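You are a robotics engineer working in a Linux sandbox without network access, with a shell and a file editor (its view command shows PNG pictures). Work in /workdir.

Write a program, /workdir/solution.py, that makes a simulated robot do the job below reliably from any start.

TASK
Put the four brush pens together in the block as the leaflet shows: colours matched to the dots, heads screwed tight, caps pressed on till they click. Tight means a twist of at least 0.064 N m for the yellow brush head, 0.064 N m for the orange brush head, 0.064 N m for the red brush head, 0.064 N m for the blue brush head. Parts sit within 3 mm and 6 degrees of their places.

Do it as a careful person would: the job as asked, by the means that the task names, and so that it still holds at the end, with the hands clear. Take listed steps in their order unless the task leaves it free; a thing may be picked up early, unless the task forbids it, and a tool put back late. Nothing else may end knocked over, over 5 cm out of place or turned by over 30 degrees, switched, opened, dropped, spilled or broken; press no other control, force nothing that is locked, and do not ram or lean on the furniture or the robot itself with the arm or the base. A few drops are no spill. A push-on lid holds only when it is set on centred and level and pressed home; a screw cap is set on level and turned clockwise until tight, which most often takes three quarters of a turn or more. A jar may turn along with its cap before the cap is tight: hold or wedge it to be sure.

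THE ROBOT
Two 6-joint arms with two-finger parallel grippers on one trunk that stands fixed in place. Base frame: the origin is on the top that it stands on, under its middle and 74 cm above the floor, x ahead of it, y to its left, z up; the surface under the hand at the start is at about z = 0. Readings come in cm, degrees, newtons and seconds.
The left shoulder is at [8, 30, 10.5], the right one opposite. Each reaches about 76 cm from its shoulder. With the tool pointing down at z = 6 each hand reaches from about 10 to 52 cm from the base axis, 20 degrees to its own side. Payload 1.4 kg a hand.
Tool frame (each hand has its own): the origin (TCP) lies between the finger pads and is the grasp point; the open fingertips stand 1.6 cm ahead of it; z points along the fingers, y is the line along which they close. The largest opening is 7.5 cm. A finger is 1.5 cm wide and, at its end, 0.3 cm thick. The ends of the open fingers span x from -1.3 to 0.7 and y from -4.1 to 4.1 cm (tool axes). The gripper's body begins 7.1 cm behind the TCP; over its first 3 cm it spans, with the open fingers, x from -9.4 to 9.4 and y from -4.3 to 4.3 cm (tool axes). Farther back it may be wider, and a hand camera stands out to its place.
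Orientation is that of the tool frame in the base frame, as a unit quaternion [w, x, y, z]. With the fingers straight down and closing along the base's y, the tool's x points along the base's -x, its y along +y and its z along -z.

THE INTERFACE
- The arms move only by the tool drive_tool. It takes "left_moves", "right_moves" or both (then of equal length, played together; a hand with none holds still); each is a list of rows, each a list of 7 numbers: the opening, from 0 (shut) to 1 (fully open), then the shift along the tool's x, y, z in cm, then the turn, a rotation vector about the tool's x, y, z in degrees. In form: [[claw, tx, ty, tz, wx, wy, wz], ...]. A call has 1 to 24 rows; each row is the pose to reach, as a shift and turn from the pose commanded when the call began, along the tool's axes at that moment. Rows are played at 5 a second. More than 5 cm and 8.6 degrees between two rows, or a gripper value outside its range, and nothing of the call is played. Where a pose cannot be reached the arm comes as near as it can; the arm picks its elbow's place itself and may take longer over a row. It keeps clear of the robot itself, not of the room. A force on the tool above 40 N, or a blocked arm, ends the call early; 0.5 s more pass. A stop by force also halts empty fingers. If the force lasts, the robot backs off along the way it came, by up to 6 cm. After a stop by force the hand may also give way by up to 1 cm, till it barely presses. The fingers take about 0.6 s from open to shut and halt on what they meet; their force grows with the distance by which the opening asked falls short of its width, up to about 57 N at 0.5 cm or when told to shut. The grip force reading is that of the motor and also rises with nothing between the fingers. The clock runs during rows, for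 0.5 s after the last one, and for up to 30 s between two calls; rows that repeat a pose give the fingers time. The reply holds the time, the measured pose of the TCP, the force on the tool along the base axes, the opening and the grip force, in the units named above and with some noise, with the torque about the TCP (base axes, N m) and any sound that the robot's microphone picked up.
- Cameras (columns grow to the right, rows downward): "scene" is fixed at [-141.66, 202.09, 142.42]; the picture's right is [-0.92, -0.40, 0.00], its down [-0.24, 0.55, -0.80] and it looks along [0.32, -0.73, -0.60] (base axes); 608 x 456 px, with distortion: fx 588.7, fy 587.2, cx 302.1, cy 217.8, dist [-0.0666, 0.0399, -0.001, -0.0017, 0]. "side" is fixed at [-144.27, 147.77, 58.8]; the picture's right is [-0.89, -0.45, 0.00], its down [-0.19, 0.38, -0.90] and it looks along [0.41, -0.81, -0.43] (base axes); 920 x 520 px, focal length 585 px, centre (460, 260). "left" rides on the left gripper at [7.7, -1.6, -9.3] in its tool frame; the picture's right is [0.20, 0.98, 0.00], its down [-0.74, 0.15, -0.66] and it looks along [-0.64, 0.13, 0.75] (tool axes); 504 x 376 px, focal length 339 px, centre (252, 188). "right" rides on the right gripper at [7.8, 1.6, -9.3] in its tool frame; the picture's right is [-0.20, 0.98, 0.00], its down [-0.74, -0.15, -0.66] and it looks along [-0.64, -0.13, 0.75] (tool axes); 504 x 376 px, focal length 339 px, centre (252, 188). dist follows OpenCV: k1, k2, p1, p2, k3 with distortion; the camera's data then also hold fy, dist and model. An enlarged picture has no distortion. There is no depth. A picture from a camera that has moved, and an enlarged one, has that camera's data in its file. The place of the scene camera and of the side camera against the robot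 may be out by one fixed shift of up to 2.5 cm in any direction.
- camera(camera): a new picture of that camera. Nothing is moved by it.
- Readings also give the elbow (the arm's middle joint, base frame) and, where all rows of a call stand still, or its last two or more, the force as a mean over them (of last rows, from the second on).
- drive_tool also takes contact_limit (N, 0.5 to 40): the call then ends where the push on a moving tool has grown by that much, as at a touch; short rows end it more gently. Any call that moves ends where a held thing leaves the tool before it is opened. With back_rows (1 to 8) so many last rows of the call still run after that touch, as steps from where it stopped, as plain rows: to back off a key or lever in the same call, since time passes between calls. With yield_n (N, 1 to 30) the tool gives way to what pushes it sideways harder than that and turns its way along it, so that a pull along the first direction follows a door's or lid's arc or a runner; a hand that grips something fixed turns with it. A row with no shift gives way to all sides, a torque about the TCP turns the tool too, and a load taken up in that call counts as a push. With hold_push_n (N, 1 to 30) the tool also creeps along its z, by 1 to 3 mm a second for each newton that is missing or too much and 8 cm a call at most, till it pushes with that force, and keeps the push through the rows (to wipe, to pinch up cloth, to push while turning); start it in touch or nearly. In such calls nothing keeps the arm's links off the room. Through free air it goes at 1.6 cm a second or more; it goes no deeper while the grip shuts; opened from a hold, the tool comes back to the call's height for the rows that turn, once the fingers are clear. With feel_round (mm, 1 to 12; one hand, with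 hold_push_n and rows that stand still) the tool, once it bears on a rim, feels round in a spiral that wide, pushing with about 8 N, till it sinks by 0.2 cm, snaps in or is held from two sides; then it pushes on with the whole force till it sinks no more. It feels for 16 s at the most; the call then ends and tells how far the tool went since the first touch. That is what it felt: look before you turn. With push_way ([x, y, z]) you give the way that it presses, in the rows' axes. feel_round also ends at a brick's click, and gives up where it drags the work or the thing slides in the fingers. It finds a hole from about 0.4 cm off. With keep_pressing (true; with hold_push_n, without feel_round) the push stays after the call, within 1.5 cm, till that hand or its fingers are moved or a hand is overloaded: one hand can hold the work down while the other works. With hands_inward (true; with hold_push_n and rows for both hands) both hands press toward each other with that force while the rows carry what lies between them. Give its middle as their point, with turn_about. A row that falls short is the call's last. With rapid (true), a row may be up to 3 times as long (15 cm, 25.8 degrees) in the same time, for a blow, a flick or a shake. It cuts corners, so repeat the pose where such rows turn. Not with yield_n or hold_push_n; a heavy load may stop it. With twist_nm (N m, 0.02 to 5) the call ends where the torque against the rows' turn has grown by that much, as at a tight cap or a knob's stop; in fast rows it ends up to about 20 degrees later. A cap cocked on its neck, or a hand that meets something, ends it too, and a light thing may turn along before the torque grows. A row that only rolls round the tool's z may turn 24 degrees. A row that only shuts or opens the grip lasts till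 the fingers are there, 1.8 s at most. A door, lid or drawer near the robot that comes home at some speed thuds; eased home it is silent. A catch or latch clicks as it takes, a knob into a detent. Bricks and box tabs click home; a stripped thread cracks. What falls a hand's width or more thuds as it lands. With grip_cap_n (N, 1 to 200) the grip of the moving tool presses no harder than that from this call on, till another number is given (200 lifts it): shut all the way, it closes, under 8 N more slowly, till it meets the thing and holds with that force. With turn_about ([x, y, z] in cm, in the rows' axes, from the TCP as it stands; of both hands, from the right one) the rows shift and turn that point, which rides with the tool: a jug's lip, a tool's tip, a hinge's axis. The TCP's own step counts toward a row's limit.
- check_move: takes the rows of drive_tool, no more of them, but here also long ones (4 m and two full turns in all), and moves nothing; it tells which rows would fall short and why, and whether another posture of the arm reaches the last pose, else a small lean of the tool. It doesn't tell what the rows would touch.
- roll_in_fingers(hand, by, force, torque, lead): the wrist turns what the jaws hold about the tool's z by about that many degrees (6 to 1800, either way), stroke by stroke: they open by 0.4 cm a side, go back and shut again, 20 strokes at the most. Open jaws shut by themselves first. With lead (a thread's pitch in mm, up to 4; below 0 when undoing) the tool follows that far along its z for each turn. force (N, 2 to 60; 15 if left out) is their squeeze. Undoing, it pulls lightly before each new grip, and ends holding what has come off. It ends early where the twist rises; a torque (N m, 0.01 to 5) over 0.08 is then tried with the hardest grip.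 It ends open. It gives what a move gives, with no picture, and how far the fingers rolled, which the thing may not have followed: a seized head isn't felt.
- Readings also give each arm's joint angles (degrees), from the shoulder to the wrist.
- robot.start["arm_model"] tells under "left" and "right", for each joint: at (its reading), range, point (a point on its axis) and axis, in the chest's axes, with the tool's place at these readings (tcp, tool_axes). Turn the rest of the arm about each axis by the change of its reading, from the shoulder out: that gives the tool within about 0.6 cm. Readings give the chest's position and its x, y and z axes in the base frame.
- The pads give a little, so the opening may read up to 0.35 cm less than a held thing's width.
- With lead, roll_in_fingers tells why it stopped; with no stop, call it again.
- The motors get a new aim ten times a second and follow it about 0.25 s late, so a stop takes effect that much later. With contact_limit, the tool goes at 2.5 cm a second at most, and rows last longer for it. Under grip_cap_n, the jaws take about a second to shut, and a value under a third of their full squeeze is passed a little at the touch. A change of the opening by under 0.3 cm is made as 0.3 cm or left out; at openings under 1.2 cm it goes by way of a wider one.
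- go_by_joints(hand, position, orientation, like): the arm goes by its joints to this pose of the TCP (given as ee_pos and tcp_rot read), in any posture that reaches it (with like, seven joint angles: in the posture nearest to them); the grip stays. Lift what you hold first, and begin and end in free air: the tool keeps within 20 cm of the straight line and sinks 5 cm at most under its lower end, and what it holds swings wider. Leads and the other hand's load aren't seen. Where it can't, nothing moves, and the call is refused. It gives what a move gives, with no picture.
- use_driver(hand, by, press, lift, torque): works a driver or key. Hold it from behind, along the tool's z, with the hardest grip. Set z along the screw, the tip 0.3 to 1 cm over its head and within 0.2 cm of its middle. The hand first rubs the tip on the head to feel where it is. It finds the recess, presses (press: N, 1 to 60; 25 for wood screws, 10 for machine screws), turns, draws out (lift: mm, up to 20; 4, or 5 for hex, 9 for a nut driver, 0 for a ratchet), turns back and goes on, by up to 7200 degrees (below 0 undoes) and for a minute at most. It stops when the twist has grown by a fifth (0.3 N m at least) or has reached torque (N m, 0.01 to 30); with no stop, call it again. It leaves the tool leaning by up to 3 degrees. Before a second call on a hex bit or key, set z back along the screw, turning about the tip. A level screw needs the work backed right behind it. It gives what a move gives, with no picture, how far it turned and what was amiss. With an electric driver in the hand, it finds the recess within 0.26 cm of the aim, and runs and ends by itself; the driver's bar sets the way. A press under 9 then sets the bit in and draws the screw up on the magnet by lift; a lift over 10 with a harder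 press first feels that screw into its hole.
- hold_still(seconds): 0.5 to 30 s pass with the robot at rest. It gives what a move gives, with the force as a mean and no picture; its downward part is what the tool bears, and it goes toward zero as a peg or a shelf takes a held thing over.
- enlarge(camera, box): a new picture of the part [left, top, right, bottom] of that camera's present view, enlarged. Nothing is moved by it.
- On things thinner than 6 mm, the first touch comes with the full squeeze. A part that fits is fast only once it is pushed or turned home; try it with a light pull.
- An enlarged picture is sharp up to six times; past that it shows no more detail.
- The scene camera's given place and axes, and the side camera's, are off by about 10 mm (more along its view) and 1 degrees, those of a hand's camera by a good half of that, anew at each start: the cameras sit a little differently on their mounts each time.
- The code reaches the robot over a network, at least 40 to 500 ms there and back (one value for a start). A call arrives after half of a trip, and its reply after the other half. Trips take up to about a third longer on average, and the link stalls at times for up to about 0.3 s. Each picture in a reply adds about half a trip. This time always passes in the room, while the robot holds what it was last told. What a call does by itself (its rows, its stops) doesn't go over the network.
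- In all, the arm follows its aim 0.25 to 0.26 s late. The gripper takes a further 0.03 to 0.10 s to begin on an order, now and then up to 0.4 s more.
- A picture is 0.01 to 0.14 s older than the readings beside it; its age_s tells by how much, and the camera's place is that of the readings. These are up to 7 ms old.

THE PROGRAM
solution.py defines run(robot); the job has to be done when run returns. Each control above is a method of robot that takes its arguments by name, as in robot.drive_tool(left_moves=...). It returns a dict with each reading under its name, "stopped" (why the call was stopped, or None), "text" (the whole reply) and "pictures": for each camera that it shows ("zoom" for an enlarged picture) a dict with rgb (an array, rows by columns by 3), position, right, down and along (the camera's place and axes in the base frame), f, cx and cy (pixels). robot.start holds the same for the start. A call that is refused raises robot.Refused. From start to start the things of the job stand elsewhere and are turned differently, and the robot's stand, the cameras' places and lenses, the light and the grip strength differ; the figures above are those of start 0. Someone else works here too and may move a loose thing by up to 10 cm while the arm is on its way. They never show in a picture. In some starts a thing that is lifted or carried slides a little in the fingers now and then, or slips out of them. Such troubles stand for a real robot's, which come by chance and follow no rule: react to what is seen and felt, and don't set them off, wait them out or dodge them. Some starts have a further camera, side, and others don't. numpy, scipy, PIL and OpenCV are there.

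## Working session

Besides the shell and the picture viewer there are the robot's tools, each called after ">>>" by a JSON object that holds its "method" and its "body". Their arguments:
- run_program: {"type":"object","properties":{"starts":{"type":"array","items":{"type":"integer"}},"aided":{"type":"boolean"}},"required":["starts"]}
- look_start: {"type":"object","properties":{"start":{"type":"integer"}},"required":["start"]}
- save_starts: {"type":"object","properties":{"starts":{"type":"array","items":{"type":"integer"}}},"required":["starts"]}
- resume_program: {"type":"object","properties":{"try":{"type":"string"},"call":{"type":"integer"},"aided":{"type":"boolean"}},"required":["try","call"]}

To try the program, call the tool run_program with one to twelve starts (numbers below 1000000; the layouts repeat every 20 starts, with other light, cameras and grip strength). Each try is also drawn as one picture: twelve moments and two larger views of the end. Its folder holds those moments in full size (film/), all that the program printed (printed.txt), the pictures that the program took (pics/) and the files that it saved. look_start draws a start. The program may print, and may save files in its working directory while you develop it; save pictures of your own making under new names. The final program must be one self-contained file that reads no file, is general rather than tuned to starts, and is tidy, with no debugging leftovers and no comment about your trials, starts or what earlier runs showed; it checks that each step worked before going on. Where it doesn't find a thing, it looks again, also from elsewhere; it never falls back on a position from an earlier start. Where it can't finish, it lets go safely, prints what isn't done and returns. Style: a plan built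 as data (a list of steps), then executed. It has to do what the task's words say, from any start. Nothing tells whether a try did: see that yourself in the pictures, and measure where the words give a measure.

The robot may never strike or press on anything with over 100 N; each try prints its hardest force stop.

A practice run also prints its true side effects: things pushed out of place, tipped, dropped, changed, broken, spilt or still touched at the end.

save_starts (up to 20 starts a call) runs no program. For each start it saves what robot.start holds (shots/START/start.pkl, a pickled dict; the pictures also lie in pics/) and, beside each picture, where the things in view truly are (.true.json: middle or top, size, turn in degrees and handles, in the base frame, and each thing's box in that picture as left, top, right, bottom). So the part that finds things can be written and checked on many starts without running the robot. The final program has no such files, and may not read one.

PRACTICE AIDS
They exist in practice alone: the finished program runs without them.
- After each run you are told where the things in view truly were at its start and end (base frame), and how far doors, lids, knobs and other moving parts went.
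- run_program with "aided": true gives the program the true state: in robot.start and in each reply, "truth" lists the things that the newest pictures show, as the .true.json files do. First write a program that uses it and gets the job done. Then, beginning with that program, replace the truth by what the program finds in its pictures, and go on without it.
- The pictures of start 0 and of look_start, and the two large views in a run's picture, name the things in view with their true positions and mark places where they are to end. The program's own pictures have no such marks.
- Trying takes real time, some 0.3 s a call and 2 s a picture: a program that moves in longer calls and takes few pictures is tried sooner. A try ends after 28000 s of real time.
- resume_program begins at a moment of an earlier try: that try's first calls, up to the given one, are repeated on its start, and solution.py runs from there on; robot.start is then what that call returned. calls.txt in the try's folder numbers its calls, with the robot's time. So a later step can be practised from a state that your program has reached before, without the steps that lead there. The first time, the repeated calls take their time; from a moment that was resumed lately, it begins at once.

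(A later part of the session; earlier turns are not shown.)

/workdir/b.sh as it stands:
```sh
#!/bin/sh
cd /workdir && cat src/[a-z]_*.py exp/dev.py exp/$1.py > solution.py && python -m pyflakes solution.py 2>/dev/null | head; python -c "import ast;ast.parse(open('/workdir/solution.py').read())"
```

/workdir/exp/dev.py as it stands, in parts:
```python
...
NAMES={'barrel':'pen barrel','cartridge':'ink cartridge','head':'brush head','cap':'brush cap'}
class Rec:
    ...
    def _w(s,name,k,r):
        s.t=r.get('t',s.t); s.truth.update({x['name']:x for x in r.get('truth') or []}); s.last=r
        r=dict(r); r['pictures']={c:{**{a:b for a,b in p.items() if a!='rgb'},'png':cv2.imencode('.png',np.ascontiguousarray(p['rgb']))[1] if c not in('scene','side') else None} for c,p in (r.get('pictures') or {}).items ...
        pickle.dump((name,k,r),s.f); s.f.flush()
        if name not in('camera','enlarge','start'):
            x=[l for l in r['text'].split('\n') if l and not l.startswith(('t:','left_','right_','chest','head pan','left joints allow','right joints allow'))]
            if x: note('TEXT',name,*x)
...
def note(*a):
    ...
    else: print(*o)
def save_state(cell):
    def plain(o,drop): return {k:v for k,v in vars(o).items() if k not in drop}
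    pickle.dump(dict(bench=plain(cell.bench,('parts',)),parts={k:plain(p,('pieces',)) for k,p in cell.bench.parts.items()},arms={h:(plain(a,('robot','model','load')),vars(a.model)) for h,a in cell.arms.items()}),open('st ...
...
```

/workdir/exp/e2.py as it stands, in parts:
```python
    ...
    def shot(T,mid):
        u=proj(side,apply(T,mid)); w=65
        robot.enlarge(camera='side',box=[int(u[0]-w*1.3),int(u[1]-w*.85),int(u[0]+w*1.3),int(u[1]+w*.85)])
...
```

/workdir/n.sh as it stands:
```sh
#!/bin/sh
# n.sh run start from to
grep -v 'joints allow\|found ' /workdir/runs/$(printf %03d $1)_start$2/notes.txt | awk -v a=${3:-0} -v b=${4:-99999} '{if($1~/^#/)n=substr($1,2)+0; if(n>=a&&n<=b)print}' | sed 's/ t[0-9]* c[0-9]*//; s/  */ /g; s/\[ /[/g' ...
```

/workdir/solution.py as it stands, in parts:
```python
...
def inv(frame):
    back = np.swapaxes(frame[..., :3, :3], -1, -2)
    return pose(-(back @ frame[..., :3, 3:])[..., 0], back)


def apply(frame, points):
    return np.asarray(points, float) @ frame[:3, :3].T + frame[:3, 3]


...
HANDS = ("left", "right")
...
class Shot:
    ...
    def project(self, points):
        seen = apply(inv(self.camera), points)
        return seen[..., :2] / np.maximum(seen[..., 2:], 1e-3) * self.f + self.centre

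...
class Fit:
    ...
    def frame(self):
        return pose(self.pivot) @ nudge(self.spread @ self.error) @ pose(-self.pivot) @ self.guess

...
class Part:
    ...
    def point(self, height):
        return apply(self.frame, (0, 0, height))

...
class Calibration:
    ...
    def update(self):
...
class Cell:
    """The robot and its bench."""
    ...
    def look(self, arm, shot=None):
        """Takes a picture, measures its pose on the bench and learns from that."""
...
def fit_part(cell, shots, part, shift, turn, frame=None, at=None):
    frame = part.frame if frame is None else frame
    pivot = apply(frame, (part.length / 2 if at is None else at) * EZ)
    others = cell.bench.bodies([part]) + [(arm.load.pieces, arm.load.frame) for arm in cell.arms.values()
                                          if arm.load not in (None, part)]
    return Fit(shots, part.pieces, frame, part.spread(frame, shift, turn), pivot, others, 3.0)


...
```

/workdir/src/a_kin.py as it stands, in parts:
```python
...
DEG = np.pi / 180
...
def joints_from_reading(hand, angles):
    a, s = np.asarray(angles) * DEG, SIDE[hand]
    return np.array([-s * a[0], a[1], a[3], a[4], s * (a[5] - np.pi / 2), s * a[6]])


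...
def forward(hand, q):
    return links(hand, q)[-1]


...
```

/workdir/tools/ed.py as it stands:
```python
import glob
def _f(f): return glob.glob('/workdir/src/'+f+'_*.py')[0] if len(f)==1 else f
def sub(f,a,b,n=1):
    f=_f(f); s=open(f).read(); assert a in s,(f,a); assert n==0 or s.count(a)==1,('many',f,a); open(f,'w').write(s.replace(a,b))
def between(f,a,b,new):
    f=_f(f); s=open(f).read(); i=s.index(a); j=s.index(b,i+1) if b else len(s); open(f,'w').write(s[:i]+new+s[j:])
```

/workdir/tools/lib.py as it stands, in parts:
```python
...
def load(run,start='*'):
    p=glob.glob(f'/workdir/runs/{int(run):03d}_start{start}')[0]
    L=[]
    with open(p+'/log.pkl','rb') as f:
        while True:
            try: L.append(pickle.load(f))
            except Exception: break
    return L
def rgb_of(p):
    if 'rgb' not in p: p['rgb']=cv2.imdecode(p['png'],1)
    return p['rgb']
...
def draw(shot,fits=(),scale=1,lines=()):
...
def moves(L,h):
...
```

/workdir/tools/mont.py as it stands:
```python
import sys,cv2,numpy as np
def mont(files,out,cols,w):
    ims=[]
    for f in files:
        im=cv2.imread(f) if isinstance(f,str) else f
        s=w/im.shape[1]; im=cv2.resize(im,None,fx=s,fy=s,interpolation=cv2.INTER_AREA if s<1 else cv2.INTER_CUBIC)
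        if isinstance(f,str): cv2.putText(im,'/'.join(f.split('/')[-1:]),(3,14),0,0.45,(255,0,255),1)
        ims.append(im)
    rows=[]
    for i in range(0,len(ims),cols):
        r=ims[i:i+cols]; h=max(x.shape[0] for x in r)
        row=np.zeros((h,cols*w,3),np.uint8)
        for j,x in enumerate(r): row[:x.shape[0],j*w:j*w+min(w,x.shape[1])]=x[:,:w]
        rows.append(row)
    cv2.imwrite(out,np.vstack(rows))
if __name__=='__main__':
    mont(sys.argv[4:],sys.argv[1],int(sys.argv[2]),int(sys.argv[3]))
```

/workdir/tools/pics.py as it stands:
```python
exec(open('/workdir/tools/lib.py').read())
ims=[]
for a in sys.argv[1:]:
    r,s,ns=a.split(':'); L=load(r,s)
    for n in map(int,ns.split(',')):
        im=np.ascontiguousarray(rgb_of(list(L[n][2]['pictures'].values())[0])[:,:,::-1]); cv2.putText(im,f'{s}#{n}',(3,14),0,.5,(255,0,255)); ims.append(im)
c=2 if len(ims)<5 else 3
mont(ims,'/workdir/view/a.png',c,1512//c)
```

>>> {"method": "run_program", "body": {"starts": [1,6,14], "aided": true}}

```text
start 1: the program ran to its end; ended at 323 s after 203 calls; force stops 0; side effects: pens orange head is still touched; picture: runs/012_start1/film.png
truly, at the start (base frame, cm): yellow pen barrel middle [46.1, 29.6, 5.6], turned -94.0 degrees; yellow ink cartridge middle [42.5, -25.9, 5.9], turned -94.0 degrees; orange pen barrel middle [45.4, 19.2, 5.6], turned -94.0 degrees; orange ink cartridge middle [41.8, -36.3, 5.9], turned -94.0 degrees; red pen barrel middle [46.4, 34.8, 5.6], turned -94.0 degrees; red ink cartridge middle [42.8, -20.7, 5.9], turned -94.0 degrees; blue pen barrel middle [45.7, 24.4, 5.6], turned -94.0 degrees; blue ink cartridge middle [42.1, -31.1, 5.9], turned -94.0 degrees; yellow brush head middle [39.8, 30.4,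 1.9], turned 151.0 degrees; yellow brush cap middle [21.9, -28.7, 1.9], turned 156.0 degrees; orange brush head middle [25.9, 19.9, 1.9], turned 24.0 degrees; orange brush cap middle [28.4, -34.2, 1.9], turned 153.0 degrees; red brush head middle [38.8, 36.5, 1.9], turned 157.0 degrees; red brush cap middle [22.2, -0.9, 1.9], turned -9.0 degrees; blue brush head middle [29.7, 3.0, 1.9], turned 93.0 degrees; blue brush cap middle [23.4, -37.1, 1.9], turned -123.0 degrees
truly, at the end (base frame, cm): yellow pen barrel middle [46.1, 29.6, 5.6], turned -94.0 degrees; yellow ink cartridge middle [42.5, -25.9, 5.9], turned -94.0 degrees; orange pen barrel middle [36.9, 2.5, 6.4], turned -94.0 degrees; orange ink cartridge middle [36.9, 2.5, 7.3], turned -93.0 degrees; red pen barrel middle [46.4, 34.8, 5.6], turned -94.0 degrees; red ink cartridge middle [42.8, -20.7, 5.9], turned -94.0 degrees; blue pen barrel middle [45.7, 24.4, 5.6], turned -94.0 degrees; blue ink cartridge middle [42.1, -31.1, 5.9], turned -94.0 degrees; yellow brush head middle [39.8, 30.4, 1.9], turned 151.0 degrees; yellow brush cap middle [21.9, -28.7, 1.9], turned 156.0 degrees; orange brush head middle [37.0, 2.6, 15.5], turned 54.0 degrees; orange brush cap middle [28.4, -34.2, 1.9], turned 153.0 degrees; red brush head middle [38.8, 36.5, 1.9], turned 157.0 degrees; red brush cap middle [22.2, -0.9, 1.9], turned -9.0 degrees; blue brush head middle [29.7, 3.0, 1.9], turned 93.0 degrees; blue brush cap middle [23.4, -37.1, 1.9], turned -123.0 degrees
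 set_on(cell, cell.arms[transfer.hand], transfer)
  File "solution.py", line 1726, in set_on
    tool = line_up(cell, arm, watchers, tool)
  File "solution.py", line 1691, in line_up
    measure_held(cell, arm, watchers)
    ~~~~~~~~~~~~^^^^^^^^^^^^^^^^^^^^^
  File "solution.py", line 1682, in measure_held
    fit = gauge(cell, arm, shots)
  File "solution.py", line 1559, in gauge
    return gauge(cell, arm, shots, 0.7, 25.0)
  File "solution.py", line 1560, in gauge
    raise Trouble(f"the {part.name} is not seen in the fingers")
<run_path>.Trouble: the orange head is not seen in the fingers

21.120527334

start 6: the program ran to its end; ended at 401 s after 208 calls; force stops 0; side effects: none; picture: runs/012_start6/film.png
truly, at the start (base frame, cm): yellow pen barrel middle [38.5, 39.7, 5.6], turned -88.0 degrees; yellow ink cartridge middle [40.5, -15.9, 5.9], turned -88.0 degrees; orange pen barrel middle [38.9, 29.3, 5.6], turned -88.0 degrees; orange ink cartridge middle [40.9, -26.3, 5.9], turned -88.0 degrees; red pen barrel middle [38.4, 44.9, 5.6], turned -88.0 degrees; red ink cartridge middle [40.4, -10.7, 5.9], turned -88.0 degrees; blue pen barrel middle [38.7, 34.5, 5.6], turned -88.0 degrees; blue ink cartridge middle [40.7, -21.1, 5.9], turned -88.0 degrees; yellow brush head middle [21.3, 14.9, 1.9], turned 140.0 degrees; yellow brush cap middle [27.4, -19.3, 1.9], turned 152.0 degrees; orange brush head middle [38.7, 23.5, 1.9], turned -87.0 degrees; orange brush cap middle [20.4, -17.4, 1.9], turned 10.0 degrees; red brush head middle [29.1, 41.0, 1.9], turned -21.0 degrees; red brush cap middle [26.5, -37.0, 1.0], turned 73.0 degrees; blue brush head middle [19.3, 46.1, 1.9], turned -129.0 degrees; blue brush cap middle [22.2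, -27.5, 1.9], turned -132.0 degrees
truly, at the end (base frame, cm): yellow pen barrel middle [38.5, 39.7, 5.6], turned -88.0 degrees; orange pen barrel middle [32.2, 11.8, 6.4], turned -88.0 degrees; orange ink cartridge middle [32.2, 11.8, 7.3], turned 4.0 degrees; red pen barrel middle [38.4, 44.9, 5.6], turned -88.0 degrees; red ink cartridge middle [40.4, -10.7, 5.9], turned -88.0 degrees; blue pen barrel middle [38.7, 34.5, 5.6], turned -88.0 degrees; blue ink cartridge middle [40.7, -21.1, 5.9], turned -88.0 degrees; yellow brush head middle [21.3, 14.9, 1.9], turned 140.0 degrees; orange brush head middle [41.6, 20.3, 1.9], turned -85.0 degrees; orange brush cap middle [20.4, -17.4, 1.9], turned 10.0 degrees; red brush head middle [29.1, 41.0, 1.9], turned -21.0 degrees; red brush cap middle [26.5, -37.0, 1.0], turned 73.0 degrees; blue brush head middle [19.3, 46.1, 1.9], turned -129.0 degrees; blue brush cap middle [22.2, -27.5, 1.9], turned -132.0 degrees; pen block middle [31.6, 9.0, 2.9], turned -88.0 degrees; pen board middle [31.6, 9.0, 2.2], turned -88.0 degrees
ravel
    self.take_path(arm, path)
    ~~~~~~~~~~~~~~^^^^^^^^^^^
  File "solution.py", line 1154, in take_path
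    stopped = arm.follow(path[1:], trim=np.zeros(6))["stopped"]
              ~~~~~~~~~~^^^^^^^^^^^^^^^^^^^^^^^^^^^^
  File "solution.py", line 936, in follow
    return self.play(list(poses[rows]) + [poses[-1]] * (1 + rest), **options)
           ~~~~~~~~~^^^^^^^^^^^^^^^^^^^^^^^^^^^^^^^^^^^^^^^^^^^^^^^^^^^^^^^^^
  File "solution.py", line 899, in play
    raise Slip(f"the {part.name} slipped out of the {self.hand} hand")
<run_path>.Slip: the orange head slipped out of the left hand

21.056648643

start 14: the program ran to its end; ended at 407 s after 213 calls; force stops 0; side effects: pens orange head is still touched; picture: runs/012_start14/film.png
truly, at the start (base frame, cm): yellow pen barrel middle [39.9, 35.9, 5.6], turned -88.0 degrees; yellow ink cartridge middle [41.8, -19.7, 5.9], turned -88.0 degrees; orange pen barrel middle [40.2, 25.5, 5.6], turned -88.0 degrees; orange ink cartridge middle [42.1, -30.1, 5.9], turned -88.0 degrees; red pen barrel middle [39.7, 41.1, 5.6], turned -88.0 degrees; red ink cartridge middle [41.6, -14.5, 5.9], turned -88.0 degrees; blue pen barrel middle [40.0, 30.7, 5.6], turned -88.0 degrees; blue ink cartridge middle [42.0, -24.9, 5.9], turned -88.0 degrees; yellow brush head middle [20.8, 8.5, 1.9], turned -32.0 degrees; yellow brush cap middle [28.6, -32.8, 1.9], turned -173.0 degrees; orange brush head middle [21.8, 25.1, 1.9], turned -122.0 degrees; orange brush cap middle [23.6, -30.2, 1.9], turned 107.0 degrees; red brush head middle [23.1, 33.6, 1.9], turned -115.0 degrees; red brush cap middle [40.1, 16.5, 1.9], turned -116.0 degrees; blue brush head middle [18.8, 37.5, 1.9], turned 15.0 degrees; blue brush cap middle [22.5, -25.0, 1.9], turned -51.0 degrees
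truly, at the end (base frame, cm): yellow pen barrel middle [39.9, 35.9, 5.6], turned -88.0 degrees; yellow ink cartridge middle [41.8, -19.7, 5.9], turned -88.0 degrees; orange pen barrel middle [33.6, 8.2, 6.5], turned -88.0 degrees; orange ink cartridge middle [33.7, 8.2, 7.4], turned 4.0 degrees; red pen barrel middle [39.7, 41.1, 5.6], turned -88.0 degrees; red ink cartridge middle [41.6, -14.5, 5.9], turned -88.0 degrees; blue pen barrel middle [40.1, 30.7, 5.6], turned -88.0 degrees; blue ink cartridge middle [42.0, -24.9, 5.9], turned -88.0 degrees; yellow brush head middle [20.8, 8.5, 1.9], turned -32.0 degrees; yellow brush cap middle [28.6, -32.8, 1.9], turned -173.0 degrees; orange brush head middle [32.5, 8.2, 14.4], turned 142.0 degrees; orange brush cap middle [23.6, -30.2, 1.9], turned 107.0 degrees; red brush head middle [23.1, 33.6, 1.9], turned -115.0 degrees; red brush cap middle [40.1, 16.5, 1.9], turned -116.0 degrees; blue brush head middle [18.8, 37.5, 1.9], turned 15.0 degrees; blue brush cap middle [22.6, -25.0, 1.9], turned -51.0 degrees
 set_on(cell, cell.arms[transfer.hand], transfer)
  File "solution.py", line 1726, in set_on
    tool = line_up(cell, arm, watchers, tool)
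  File "solution.py", line 1691, in line_up
    measure_held(cell, arm, watchers)
    ~~~~~~~~~~~~^^^^^^^^^^^^^^^^^^^^^
  File "solution.py", line 1682, in measure_held
    fit = gauge(cell, arm, shots)
  File "solution.py", line 1559, in gauge
    return gauge(cell, arm, shots, 0.7, 25.0)
  File "solution.py", line 1560, in gauge
    raise Trouble(f"the {part.name} is not seen in the fingers")
<run_path>.Trouble: the orange head is not seen in the fingers

21.727987747
```

```bash
cd /workdir; ./n.sh 12 1 44 300 | grep -v '^ \|Traceback'
```

```text
#44 STATE
#44 plan orange barrel [('left', 0.96)]
#47 settle [-0.07 -0.11 0.03]
#49 settle [0.17 0.05 0.01]
#53 grip orange barrel 1.74 [-0.28 0.69 0.91] [-0.03 0.07 -0.04] [-0.06 0.01 -0.11]
#59 gauge orange barrel 0.69 141 [0.17 0.02 -0.14 0.3 1.83]
#59 line up orange barrel err[0. -0.02 -0.13] tilt1 [0.06 -0.08 0.13 -0.25 -2.25 0.03]
#61 settle [-0.02 -0.13 -0.04]
#63 settle [0.07 -0.1 -0.01]
#65 settle [0.1 -0.06 0.12]
#68 lower 2.82 [-0.08 0.26 -0.11] [-0.5 0.5 1.5] 0.80
#69 lower 2.55 [-0.06 0.11 -0. ] [-0.3 -0.4 1. ] 0.80
#70 lower 2.27 [-0.05 0.07 0.03] [0.8 -0.2 0.3] 0.80
#71 lower 2.00 [-0.06 0.05 -0.02] [1.7 0.5 0.3] 0.80
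#73 gauge orange barrel 0.76 138 [-0.03 -0.02 0.08 -0.17 -0.58]
#73 reached orange barrel 1.98 [-0.06 -0.06 2.09]
#75 push [-0. 0.17 1.58] 0.30 -0.66 [0.8 -2. 1.1] 1.72
#76 push [0.03 0.24 1.29] 0.29 -1.23 [1.4 -1.2 0.9] 1.72
#77 push [0.05 0.27 1.16] 0.13 -1.20 [0.3 0. 1.1] 1.72
#78 push [0.05 0.21 0.94] 0.21 -0.27 [-0.2 -0.4 1.2] 1.72
#79 push [0.03 0.19 0.73] 0.21 0.01 [0.3 0. 0.8] 1.72
#80 push [0.01 0.15 0.45] 0.29 0.50 [-0.8 2.1 0.4] 1.72
#81 push [0.04 0.19 0.27] 0.17 0.57 [0.4 0.8 2.5] 1.72
#82 push [-0.04 0.13 0.17] 0.10 1.26 [-0.2 -0.3 4.5] 1.72
#83 push [0.04 0.19 0.16] 0.01 1.66 [0.8 1.1 2.6] 1.72
#84 push [0.02 0.16 0.02] 0.14 3.51 [1.5 0.7 1.5] 1.72
#85 pushed 0.06
#89 placed orange barrel err[-0.03 0.09 -0.11] tilt0 0.81 142 [0.07 -0.11 1.9 ]
#89 STATE
#89 plan orange cartridge [('right', 0.88)]
#92 settle [-0.16 0.08 -0.1 ]
#94 settle [0.04 -0.3 -0.06]
#98 grip orange cartridge 1.08 [-0.87 0.19 0.21] [0.05 -0.02 0.06] [0.08 0.06 -0. ]
#106 pen orange barrel 0.90 76 [-0.03 0.01 -0.05 -0.01 -0.11 -7.38]
#106 gauge orange cartridge 0.85 194 [-0.09 -0.01 -0.04 -0.15 0.71]
#106 line up orange cartridge err[-0.01 -0.13 0.03] tilt3 [0.38 -0.08 0.13 -0.62 -2.75 -0.11]
#108 settle [-0.08 0.02 -0.19]
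#110 settle [0.14 0.15 0.14]
#112 settle [-0.04 0.06 -0.07]
#115 lower 8.25 [-0.08 -0.26 -0.03] [0.4 1.2 1.3] 1.10
#116 lower 8.00 [-0.1 -0.32 0.06] [0.6 2.4 0.5] 1.10
#117 lower 7.75 [-0.01 -0.21 0.27] [-0.1 1.5 1.3] 1.10
#118 lower 7.50 [0.1 -0.11 0.48] [0.3 1.5 1.9] 1.10
#120 pen orange barrel 0.91 64 [-0.01 -0.02 -0.02 -0.01 1.01 -6.66]
#120 gauge orange cartridge 0.81 180 [0.07 -0.02 0. -0.12 -0.16]
#120 reached orange cartridge 7.98 [0.07 -0.06 8. ]
#122 push [-0.14 -0.24 7.96] 0.03 2.26 [-0.8 -0.9 -0.9] 1.03
#123 push [-0.2 -0.25 7.94] 0.02 4.55 [0. -0.4 1. ] 1.03
#124 push [-0.2 -0.27 7.89] 0.05 6.40 [1. -0.9 2.5] 1.03
#125 push [-0.27 -0.25 7.73] 0.16 8.13 [-0.2 0.2 5.2] 1.03
#126 push [-0.22 -0.25 7.49] 0.24 7.84 [0.8 1.8 6.4] 1.03
#127 push [-0.26 -0.21 7. ] 0.49 8.24 [0.1 1.9 7.3] 1.03
#128 push [-0.26 -0.21 6.44] 0.56 8.18 [0.1 1. 7.4] 1.03
#129 push [-0.17 -0.17 5.97] 0.47 8.36 [1.6 -0.4 7.7] 1.03
#130 push [-0.19 -0.21 5.33] 0.64 8.94 [1.1 0.6 7.5] 1.03
#131 push [-0.2 -0.22 4.72] 0.61 8.76 [1. 0.5 7.1] 1.03
#132 push [-0.18 -0.21 4.06] 0.66 8.71 [1.3 0.9 6.6] 1.03
#133 push [-0.15 -0.2 3.56] 0.50 8.44 [0.7 0.3 6.6] 1.03
#134 push [-0.15 -0.19 2.92] 0.64 8.90 [1.4 1. 6.7] 1.03
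#135 push [-0.16 -0.21 2.28] 0.64 8.72 [1.5 0.8 7.2] 1.03
#136 push [-0.14 -0.24 1.97] 0.31 8.54 [0.6 0.3 6.8] 1.03
#137 push [-0.16 -0.19 1.66] 0.31 8.50 [1.5 0.1 6.6] 1.03
#138 push [-0.17 -0.2 1.44] 0.22 8.44 [0.3 0.6 7.6] 1.03
#139 push [-0.17 -0.18 1.07] 0.37 8.81 [0.6 0.5 5.8] 1.03
#140 push [-0.18 -0.16 0.93] 0.14 8.49 [0. 0.1 6.3] 1.03
#141 pushed 1.08
#145 pen orange barrel 0.87 114 [-0.05 -0.08 0.01 0.32 -0.09 -6.34]
#145 placed orange cartridge err[-0.06 -0.06 0.13] tilt0 0.77 60 [0.02 1.11 0.83]
#145 STATE
#145 press orange cartridge left 15.00 1.84 0.60
#149 settle [0.09 -0.1 -0.12]
#151 settle [-0.01 0.11 -0.09]
#153 settle [0.16 -0.23 0.23]
#156 lower 1.34 [-0.2 0.13 -0.13] [1.6 -1.1 0.5] -0.30
#157 lower 1.06 [-0.2 0.19 0. ] [2.8 -2.8 4.2] -0.30
#158 lower 0.78 [-0.17 0.1 0.23] [0.8 -1.9 6.3] -0.30
#158 touch 1.01
#159 push [-0.23 0.19 0.87] 0.15 4.00 [1.4 -1.3 7. ] 0.00
#160 push [-0.22 0.16 0.79] 0.08 5.03 [-1.2 1.1 4.7] 0.00
#161 push [-0.24 0.23 0.62] 0.17 9.03 [-0.9 1.4 4.7] 0.00
#162 push [-0.31 0.23 0.24] 0.37 8.87 [0.5 0.5 6.6] 0.00
#163 push [-0.3 0.17 0.06] 0.18 8.20 [1.6 -0.8 11.6] 0.00
#164 push [-0.29 0.15 0.01] 0.06 10.46 [0.3 0.4 15.1] 0.00
#165 push [-0.32 0.16 -0.03] 0.04 14.46 [-0.1 0.7 15.2] 0.00
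#166 push [-0.27 0.17 -0.05] 0.02 17.37 [-1.4 -0.6 16.5] 0.00
#167 push [-0.38 0.18 -0.09] 0.03 20.38 [0.3 0.3 20.3] 0.00
#168 push [-0.39 0.17 -0.17] 0.08 23.19 [0.4 0. 21.4] 0.00
#169 push [-0.42 0.23 -0.29] 0.12 23.56 [-0.5 1.1 23.5] 0.00
#170 push [-0.45 0.21 -0.37] 0.08 24.35 [-1.2 0.6 24.8] 0.00
#171 push [-0.45 0.15 -0.54] 0.17 27.35 [-1.3 1.8 24.7] 0.00
#172 push [-0.47 0.17 -0.75] 0.21 27.15 [0.3 0.4 27.2] 0.00
#173 push [-0.43 0.18 -0.81] 0.07 28.89 [-1.5 0.9 28.8] 0.00
#174 push [-0.42 0.18 -0.86] 0.04 32.89 [-2.5 1.6 29.4] 0.00
#175 push [-0.47 0.2 -0.87] 0.01 36.18 [-0.4 0. 34. ] 0.00
#176 pressed 0.03
#182 pen orange barrel 0.92 87 [0.03 0.02 -0.01 -0.05 0.07 -2.2 ]
#182 placed orange cartridge err[0.01 0.02 0.09] tilt0 1.00 31 [0.03 0.3 0.58]
#182 STATE
#186 inspect orange head err[-0.03 -0.07 0.07] tilt90 dir1.00 0.92 229
#186 plan orange head [('left', 0.93)]
#189 settle [0.16 -0.14 -0.02]
#191 settle [-0.03 -0.03 -0.15]
#195 grip orange head 2.09 [0.02 -0.2 1.16] [-0.06 -0.05 0.06] [-0.1 -0.03 -0.07]
#203 pen orange barrel 0.93 152 [-0. -0.01 -0.07 0.18 -0.01 -6.58]
#203 gauge orange head 0.21 33 [-0.25 0.01 0.38 0.08 -7.36]
#203 gauge orange head 0.22 34 [-0.18 0.03 0.38 0.06 -8.89]
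<run_path>.Trouble: the orange head is not seen in the fingers
```

```bash
cd /workdir && for s in 6 14; do ./n.sh 12 $s 44 300 | grep -v '^ \|Traceback\|settle\|push \|lower'; done
```

```text
#47 STATE
#47 plan orange barrel [('left', 0.96)]
#52 grip orange barrel 1.74 [-0.81 -0.24 0.76] [-0.05 -0.02 0.03] [0.08 0.04 0.03]
#58 gauge orange barrel 0.67 152 [0.08 -0. 0.02 0.03 0.22]
#58 line up orange barrel err[0.01 -0.05 -0.02] tilt1 [-0.06 -0.21 0.02 0.06 -0.38 0.01]
#72 gauge orange barrel 0.68 131 [0.04 -0.01 0.03 -0.04 0.18]
#72 reached orange barrel 1.97 [-0.01 -0.03 1.99]
#80 pushed 0.00
#84 placed orange barrel err[0.02 0. -0.06] tilt0 0.90 179 [0.03 -0.06 0.42]
#84 STATE
#84 plan orange cartridge [('right', 0.91)]
#93 grip orange cartridge 1.09 [-0.54 -0.2 0.19] [-0.18 0.03 -0.23] [-0.16 0.06 -0.27]
#101 pen orange barrel 0.86 73 [0.01 0. -0.04 0.04 -0.07 -5.85]
#101 gauge orange cartridge 0.81 210 [0.03 -0.02 0.01 0.05 1.8 ]
#101 line up orange cartridge err[-0.09 -0.02 -0.03] tilt2 [0.44 0.07 0.01 0.09 -2.31 0.72]
#114 pen orange barrel 0.92 58 [0.05 0.04 -0.02 -0.65 1.08 -5.26]
#114 gauge orange cartridge 0.79 210 [0.03 -0.02 -0.01 0.05 0.38]
#114 reached orange cartridge 8.18 [-0.41 -0.03 8.16]
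#117 pen orange barrel 0.87 74 [0.03 0.01 -0.03 0.06 -0.04 -5.9 ]
#117 gauge orange cartridge 0.80 206 [-0.02 -0.02 -0.03 0.04 -0.44]
#117 line up orange cartridge err[0.02 -0.03 -0.03] tilt1 [0.11 -0.39 -0. -0.67 0.38 -0.11]
#131 pen orange barrel 0.90 56 [0.06 0.03 -0.01 -1.03 1.49 -4.84]
#131 gauge orange cartridge 0.78 202 [0.02 -0.02 0.02 0.32 1. ]
#131 reached orange cartridge 7.87 [-0.21 -0.02 7.92]
#153 pushed 1.18
#157 pen orange barrel 0.89 130 [0.02 0. -0.01 0.05 -0.03 -5.48]
#157 placed orange cartridge err[0.03 0.01 0. ] tilt0 0.85 72 [0.03 1.21 0.56]
#157 STATE
#157 press orange cartridge left 10.00 0.43 0.60
#170 touch 1.12
#186 pressed 0.17
#192 pen orange barrel 0.89 109 [0.01 -0.03 -0.01 -0.16 -0.24 -0.93]
#192 placed orange cartridge err[-0.08 0.02 0.03] tilt0 1.00 32 [0. 0.24 0.16]
#192 STATE
#196 inspect orange head err[0. -0.03 0.02] tilt90 dir1.00 0.92 170
#196 plan orange head [('left', 0.45)]
#205 grip orange head 2.08 [-1. 0.3 0.18] [-0.16 0.05 0.1 ] [-0.15 0.08 0. ]
#208 TEXT drive_tool stopped in row 5 (left hand): the held thing left the tool; the commanded pose is now the measured one
<run_path>.Slip: the orange head slipped out of the left hand

#44 STATE
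#44 plan orange barrel [('left', 0.96)]
#53 grip orange barrel 1.74 [0.22 0.22 1.11] [0.03 0.04 0.1 ] [0.02 0.07 0.03]
#59 gauge orange barrel 0.52 111 [0. -0.01 0.15 -0.33 0.1 ]
#59 line up orange barrel err[0.05 0.05 0.07] tilt1 [0.1 0.02 -0.07 0.31 -0.45 0.03]
#73 gauge orange barrel 0.50 90 [0.04 -0.05 -0.14 -0.2 0.13]
#73 reached orange barrel 2.02 [0.06 -0.02 1.89]
#83 pushed 0.11
#87 placed orange barrel err[-0. -0.06 -0.08] tilt0 0.87 158 [0.02 -0.08 1.06]
#87 STATE
#87 plan orange cartridge [('right', 0.9)]
#92 grip orange cartridge 1.11 [0.06 0.23 0.65] [0.02 -0.03 -0.05] [-0.02 -0.08 -0.15]
#100 pen orange barrel 0.76 61 [-0.02 0.07 -0.02 -0.07 -0.13 -2.5 ]
#100 gauge orange cartridge 0.71 161 [0.01 0.01 -0.04 -0.2 1.81]
#100 line up orange cartridge err[-0.06 0. -0.08] tilt3 [0.65 0.18 0.08 0.59 -2.82 0.16]
#114 pen orange barrel 0.78 43 [0.01 0.08 -0.01 -0.95 0.06 -2.28]
#114 gauge orange cartridge 0.68 163 [0.01 -0. 0.02 0.06 1.02]
#114 reached orange cartridge 7.92 [-0.14 -0.05 7.94]
#136 pushed 1.12
#140 pen orange barrel 0.83 112 [0.02 0.08 -0.02 -0.09 0.02 -2.29]
#140 placed orange cartridge err[0.02 0.01 0.07] tilt0 0.75 60 [0.02 1.19 0.28]
#140 STATE
#140 press orange cartridge left 10.00 0.43 0.60
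#153 touch 1.10
#169 pressed 0.12
#175 pen orange barrel 0.76 100 [-0.06 -0.04 -0.02 -0.01 -0.02 3.53]
#175 placed orange cartridge err[-0.14 -0.08 0.08] tilt0 0.78 28 [0.02 0.3 0.75]
#175 STATE
#179 inspect orange head err[0.04 -0.02 0.02] tilt90 dir1.00 0.78 167
#179 plan orange head [('left', 0.7), ('right', 0.92)]
#184 grip orange head 2.07 [0.11 0.07 0.66] [0.01 0.08 0.06] [-0.03 0.04 -0.05]
#189 gauge orange head 0.75 98 [-0.07 -0.06 -0.04 -0.41 -0.57]
#197 inspect orange head err[-0.03 -0.07 0.05] tilt90 dir1.00 0.78 159
#197 plan orange head [('right', 0.92)]
#204 grip orange head 2.11 [0.02 0.84 1.76] [-0.03 0.04 0.02] [-0.01 -0.01 -0.05]
#213 pen orange barrel 0.53 96 [0.18 0.12 0. 0.19 1.19 0.23]
#213 gauge orange head 0.39 63 [-0.06 -0. -0.15 -0.37 0.5 ]
#213 gauge orange head 0.39 62 [-0.06 -0.01 -0.15 -0.37 0.58]
<run_path>.Trouble: the orange head is not seen in the fingers
```

```bash
cd /workdir && python tools/pics.py 12:1:58,59,105,106,202,203 12:14:59,212,213; python - <<'E'
exec(open('/workdir/tools/lib.py').read())
np.set_printoptions(precision=2,suppress=True,linewidth=200)
L=load(12,1)
for h,a,b in (('left',60,71),('right',107,117),('left',148,157)):
    M=[m for m in moves(L,h) if a<=m[0]<=b]; q0=M[1][1][-1]; T0=forward(h,q0)
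    for i,c,q,r,k in M:
        print(i,len(c)-1,(c[-1]-q0)/DEG,(joints_from_reading(h,r[h+'_joint angles'])-q0)/DEG,np.array(r[h+'_ee_pos'])-forward(h,c[-1])[:3,3])
E
```

```text
60 3 [ 0.02 -0.41 -1.4   1.57 -0.01 -0.13] [ 0.29 -0.1  -1.78  2.5  -0.93 -0.41] [-0.14  0.07 -0.21]
61 8 [0. 0. 0. 0. 0. 0.] [ 0.09 -0.1  -0.08  0.3  -0.83 -0.31] [-0.13 -0.01 -0.04]
62 1 [ 0.54 -0.69 -0.49 -0.   -0.   -0.  ] [ 0.49 -0.4  -0.18  0.2  -0.63 -0.31] [-0.27  0.   -0.49]
63 9 [ 0.13 -0.18  0.17  0.   -0.   -0.  ] [ 0.19 -0.2   0.02  0.1  -0.63 -0.31] [-0.07 -0.1  -0.03]
64 1 [ 0.55 -0.93 -0.32  0.   -0.   -0.  ] [ 0.59 -0.4  -0.38  0.1  -0.63 -0.21] [-0.09 -0.13 -0.4 ]
65 9 [ 0.14 -0.42  0.42 -0.   -0.   -0.  ] [ 0.19 -0.4   0.12  0.1  -0.53 -0.11] [-0.01 -0.13  0.09]
66 1 [ 0.55 -0.95 -0.07 -0.   -0.   -0.  ] [ 0.59 -0.5  -0.08  0.1  -0.53 -0.11] [-0.11 -0.07 -0.4 ]
67 9 [ 0.08 -0.44  0.64 -0.    0.   -0.  ] [ 0.19 -0.4   0.32  0.1  -0.43 -0.11] [ 0.02 -0.1   0.04]
68 3 [ 0.07 -0.36  1.18 -0.61  0.    0.05] [ 0.19 -0.4   0.92 -0.   -0.43 -0.11] [-0.06  0.08 -0.02]
69 3 [ 0.06 -0.27  1.71 -1.23  0.01  0.1 ] [ 0.09 -0.1   1.22 -0.6  -0.43 -0.01] [-0.04 -0.06  0.09]
70 3 [ 0.05 -0.18  2.23 -1.84  0.01  0.15] [ 0.09 -0.1   1.72 -1.2  -0.33  0.19] [-0.03 -0.07  0.12]
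71 3 [ 0.04 -0.08  2.75 -2.46  0.02  0.17] [-0.01  0.1   2.32 -1.9  -0.23  0.19] [-0.03 -0.1   0.07]
107 3 [-0.02  0.1  -1.71  1.59  0.01  0.19] [-0.02  0.44 -1.89  2.23  0.83 -0.41] [-0.18  0.12 -0.39]
108 7 [0. 0. 0. 0. 0. 0.] [-0.02  0.04  0.41  0.13  0.73 -0.11] [-0.14  0.03 -0.38]
109 1 [-0.52  0.51 -0.59  0.   -0.   -0.  ] [-0.42  0.54 -0.89  0.23  0.73 -0.21] [-0.15  0.25  0.02]
110 7 [-0.11 -0.18 -0.1   0.   -0.   -0.  ] [-0.22  0.14 -0.29  0.13  0.63 -0.11] [-0.02  0.17 -0.24]
111 1 [-0.52  0.33 -0.59  0.   -0.   -0.  ] [-0.42  0.24 -0.29  0.13  0.63 -0.11] [-0.23  0.04 -0.22]
112 7 [-0.04 -0.41  0.38 -0.   -0.   -0.  ] [ 0.08  0.04  0.21  0.13  0.43 -0.11] [-0.05  0.25 -0.31]
113 1 [-0.53  0.1  -0.11 -0.   -0.    0.  ] [-0.32  0.14  0.01  0.13  0.43 -0.11] [-0.19  0.13 -0.23]
114 6 [-0.12 -0.53  0.41 -0.   -0.   -0.  ] [-0.02 -0.16  0.31  0.13  0.43 -0.11] [-0.08  0.19 -0.26]
115 6 [-0.11 -0.55  1.01 -0.56 -0.01 -0.07] [-0.12 -0.16  0.71  0.23  0.43 -0.21] [-0.11  0.04 -0.34]
116 6 [-0.11 -0.57  1.59 -1.13 -0.01 -0.13] [-0.12 -0.36  1.41 -0.27  0.43 -0.21] [-0.13 -0.05 -0.25]
117 6 [-0.1  -0.58  2.18 -1.69 -0.02 -0.2 ] [-0.12 -0.36  1.71 -0.97  0.43 -0.21] [-0.06  0.02 -0.04]
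148 14 [ 0.16  1.17 -4.04  3.95 -0.01 -0.02] [ 0.17  1.13 -4.17  3.84 -0.46 -0.55] [ 0.05 -0.12  0.09]
149 8 [0. 0. 0. 0. 0. 0.] [ 0.07  0.23 -0.07  0.14 -0.46 -0.15] [-0.06 -0.02 -0.17]
150 1 [ 0.43  0.51 -0.49  0.   -0.    0.  ] [ 0.37  0.53 -0.87  0.14 -0.46 -0.15] [-0.06 -0.11  0.17]
151 7 [ 0.02 -0.39  0.34 -0.    0.    0.  ] [ 0.27 -0.17  0.53  0.14 -0.46 -0.15] [-0.06  0.08 -0.27]
152 1 [ 0.43  0.12 -0.37 -0.    0.    0.  ] [ 0.47 -0.17  0.53 -0.16 -0.36 -0.15] [-0.21  0.07 -0.21]
153 7 [-0.08 -0.39  0.12 -0.    0.    0.  ] [-0.03 -0.07 -0.17 -0.06 -0.36 -0.15] [ 0.09 -0.13 -0.05]
154 1 [ 0.41  0.12 -0.37 -0.   -0.    0.  ] [ 0.37  0.13 -0.57 -0.06 -0.36 -0.15] [-0.05 -0.17  0.1 ]
155 7 [-0.   -0.57  0.9   0.   -0.   -0.  ] [ 0.07 -0.27  0.83  0.04 -0.36 -0.15] [ 0.01 -0.02 -0.14]
156 6 [-0.01 -0.78  1.89 -0.77  0.    0.01] [-0.03 -0.37  1.63 -0.36 -0.36 -0.15] [-0.09 -0.02 -0.17]
157 6 [-0.02 -0.98  2.84 -1.53  0.    0.01] [ 0.07 -0.67  2.43 -0.86 -0.36 -0.15] [-0.09  0.04 -0.03]
```

View /workdir/view/a.png

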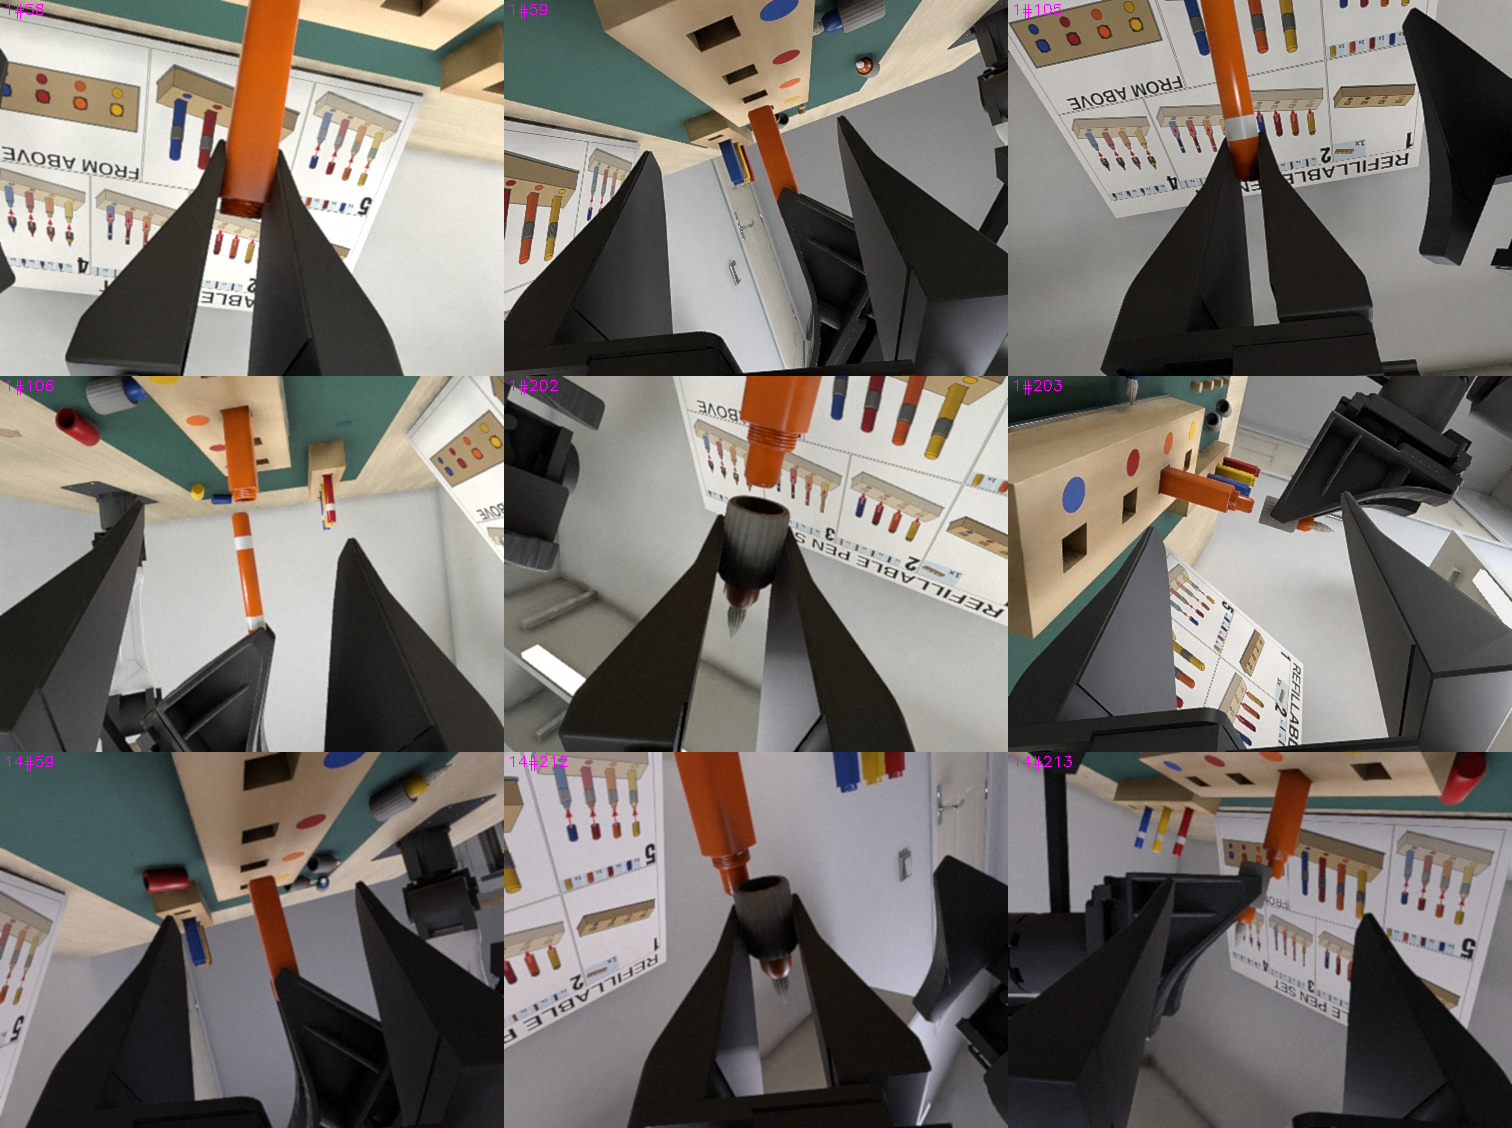

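```bash
cd /workdir && python - <<'E'
exec(open('tools/ed.py').read())
between('exp/dev.py','def save_state',None,'''def state_of(cell):
    def plain(o,drop): return {k:v for k,v in vars(o).items() if k not in drop}
    return pickle.dumps(dict(bench=plain(cell.bench,('parts',)),parts={k:plain(p,('pieces','radius','length')) for k,p in cell.bench.parts.items()},arms={h:(plain(a,('robot','model','load')),vars(a.model),a.load and (a.load.kind,a.load.colour)) for h,a in cell.arms.items()}))
def put_state(cell,S):
    S=pickle.loads(S); vars(cell.bench).update(S['bench'])
    for k,p in cell.bench.parts.items(): vars(p).update(S['parts'][k])
    for h,a in cell.arms.items(): A=S['arms'][h]; vars(a).update(A[0]); vars(a.model).update(A[1]); a.load=cell.bench.parts[A[2]] if len(A)>2 and A[2] else None
    return cell
def save_state(cell):
    open('state%d.pkl'%Rec.me.n,'wb').write(state_of(cell)); note('STATE')
def load_state(robot,files):
    import glob
    cell=robot.cell=Cell(robot)
    for f in [g for p in files for g in sorted(glob.glob('/workdir/runs/'+p))[::-1]]:
        put_state(cell,open(f,'rb').read())
        if all(np.linalg.norm(cell.arms[h].read[:3,3]-robot.start[h+'_ee_pos'])<.15 for h in HANDS): note('LOADED',f); return cell
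    raise Exception('no state')
''')
sub('exp/dev.py',"        pickle.dump((name,k,r),s.f)","        if name in('camera','enlarge') and 'cell' in s.__dict__: r['state']=state_of(s.cell)\n        pickle.dump((name,k,r),s.f)")
open('tools/replay.py','w').write('''# replay.py run start : adds states to an old log
import sys,pickle,os,cv2,shutil
d='/workdir/runs/%03d_start%s'%(int(sys.argv[1]),sys.argv[2]); L=[]
f=open(d+'/log.pkl','rb')
while True:
    try: L.append(pickle.load(f))
    except Exception: break
def full(r):
    r=dict(r); r['pictures']={c:{**p,'rgb':cv2.imdecode(p['png'],1)} for c,p in r['pictures'].items() if p['png'] is not None}; return r
class Fake:
    start=full(L[0][2]); n=0
    class Refused(Exception): pass
    def __getattr__(s,name):
        def f(**k): s.n+=1; assert L[s.n][0]==name; return full(L[s.n][2])
        return f
src=open(d+'/solution.py').read(); G={}
os.makedirs('/tmp/rp_start'+sys.argv[2],exist_ok=True); os.chdir('/tmp/rp_start'+sys.argv[2])
exec(src,G); exec(open('/workdir/exp/dev.py').read(),G); G['run'](Fake()); 
if G['Rec'].me.n==len(L)-1: shutil.copy('log.pkl',d+'/log.pkl'); print('ok')
''')
open('tools/lib.py','a').write('''exec(open('/workdir/exp/dev.py').read())
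class Fake:
    def __init__(s,L,n):
        s.L,s.n=L,n; s.start=pickle.load(open('/workdir/shots/0/start.pkl','rb'))
    def camera(s,camera,**k):
        r=s.L[s.n][2]; s.n+=1; [rgb_of(p) for p in r['pictures'].values()]; return r
    enlarge=camera
def cell_at(L,n): return put_state(Cell(Fake(L,n)),L[n][2]['state'])
def shots_at(L,ns):
    out=[]
    for n in ns:
        if not(out and n==last+1): c=cell_at(L,n)
        out.append(c.look(c.arms[L[n][1]['camera']])); last=n
    return c,out
BOARDS=pickle.load(open('/workdir/exp/boards.pkl','rb'))
def truth_at(L,n,c,start,part):
    for i in range(n,0,-1):
        for t in L[i][2].get('truth') or []:
            if t['name']==part.colour+' '+NAMES[part.kind]: return apply(c.bench.frame@inv(BOARDS[int(start)%20]),t['centre']),t
def crop(shot,point,fits=(),half=60,size=360,lines=()):
    k=size/2/half; im=draw(shot,fits,k,lines); u,v=(shot.project(point)+.5)*k
    return cv2.getRectSubPix(im,(size,size),(float(u),float(v)))
''')
E
for s in 1 6 14; do python tools/replay.py 12 $s 2>&1 | tail -1; done; du -sh runs/012*
python - <<'E'
exec(open('/workdir/tools/lib.py').read())
ims=[]
for s,ns,k in ((1,(202,203),'head'),(14,(212,213),'head'),(1,(144,145),'barrel'),(14,(58,59),'barrel')):
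    L=load(12,s); c,S=shots_at(L,ns); p=c.bench.parts[k,'orange']
    f=fit_part(c,S,p,.1,2)
    for sh in S: ims.append(crop(sh,p.point(p.length*.6),[f],90 if sh is S[0] else 70))
mont(ims,'view/a.png',4,380)
E
```

```text
ok
ok
ok
30M	runs/012_start1
32M	runs/012_start14
30M	runs/012_start6
```

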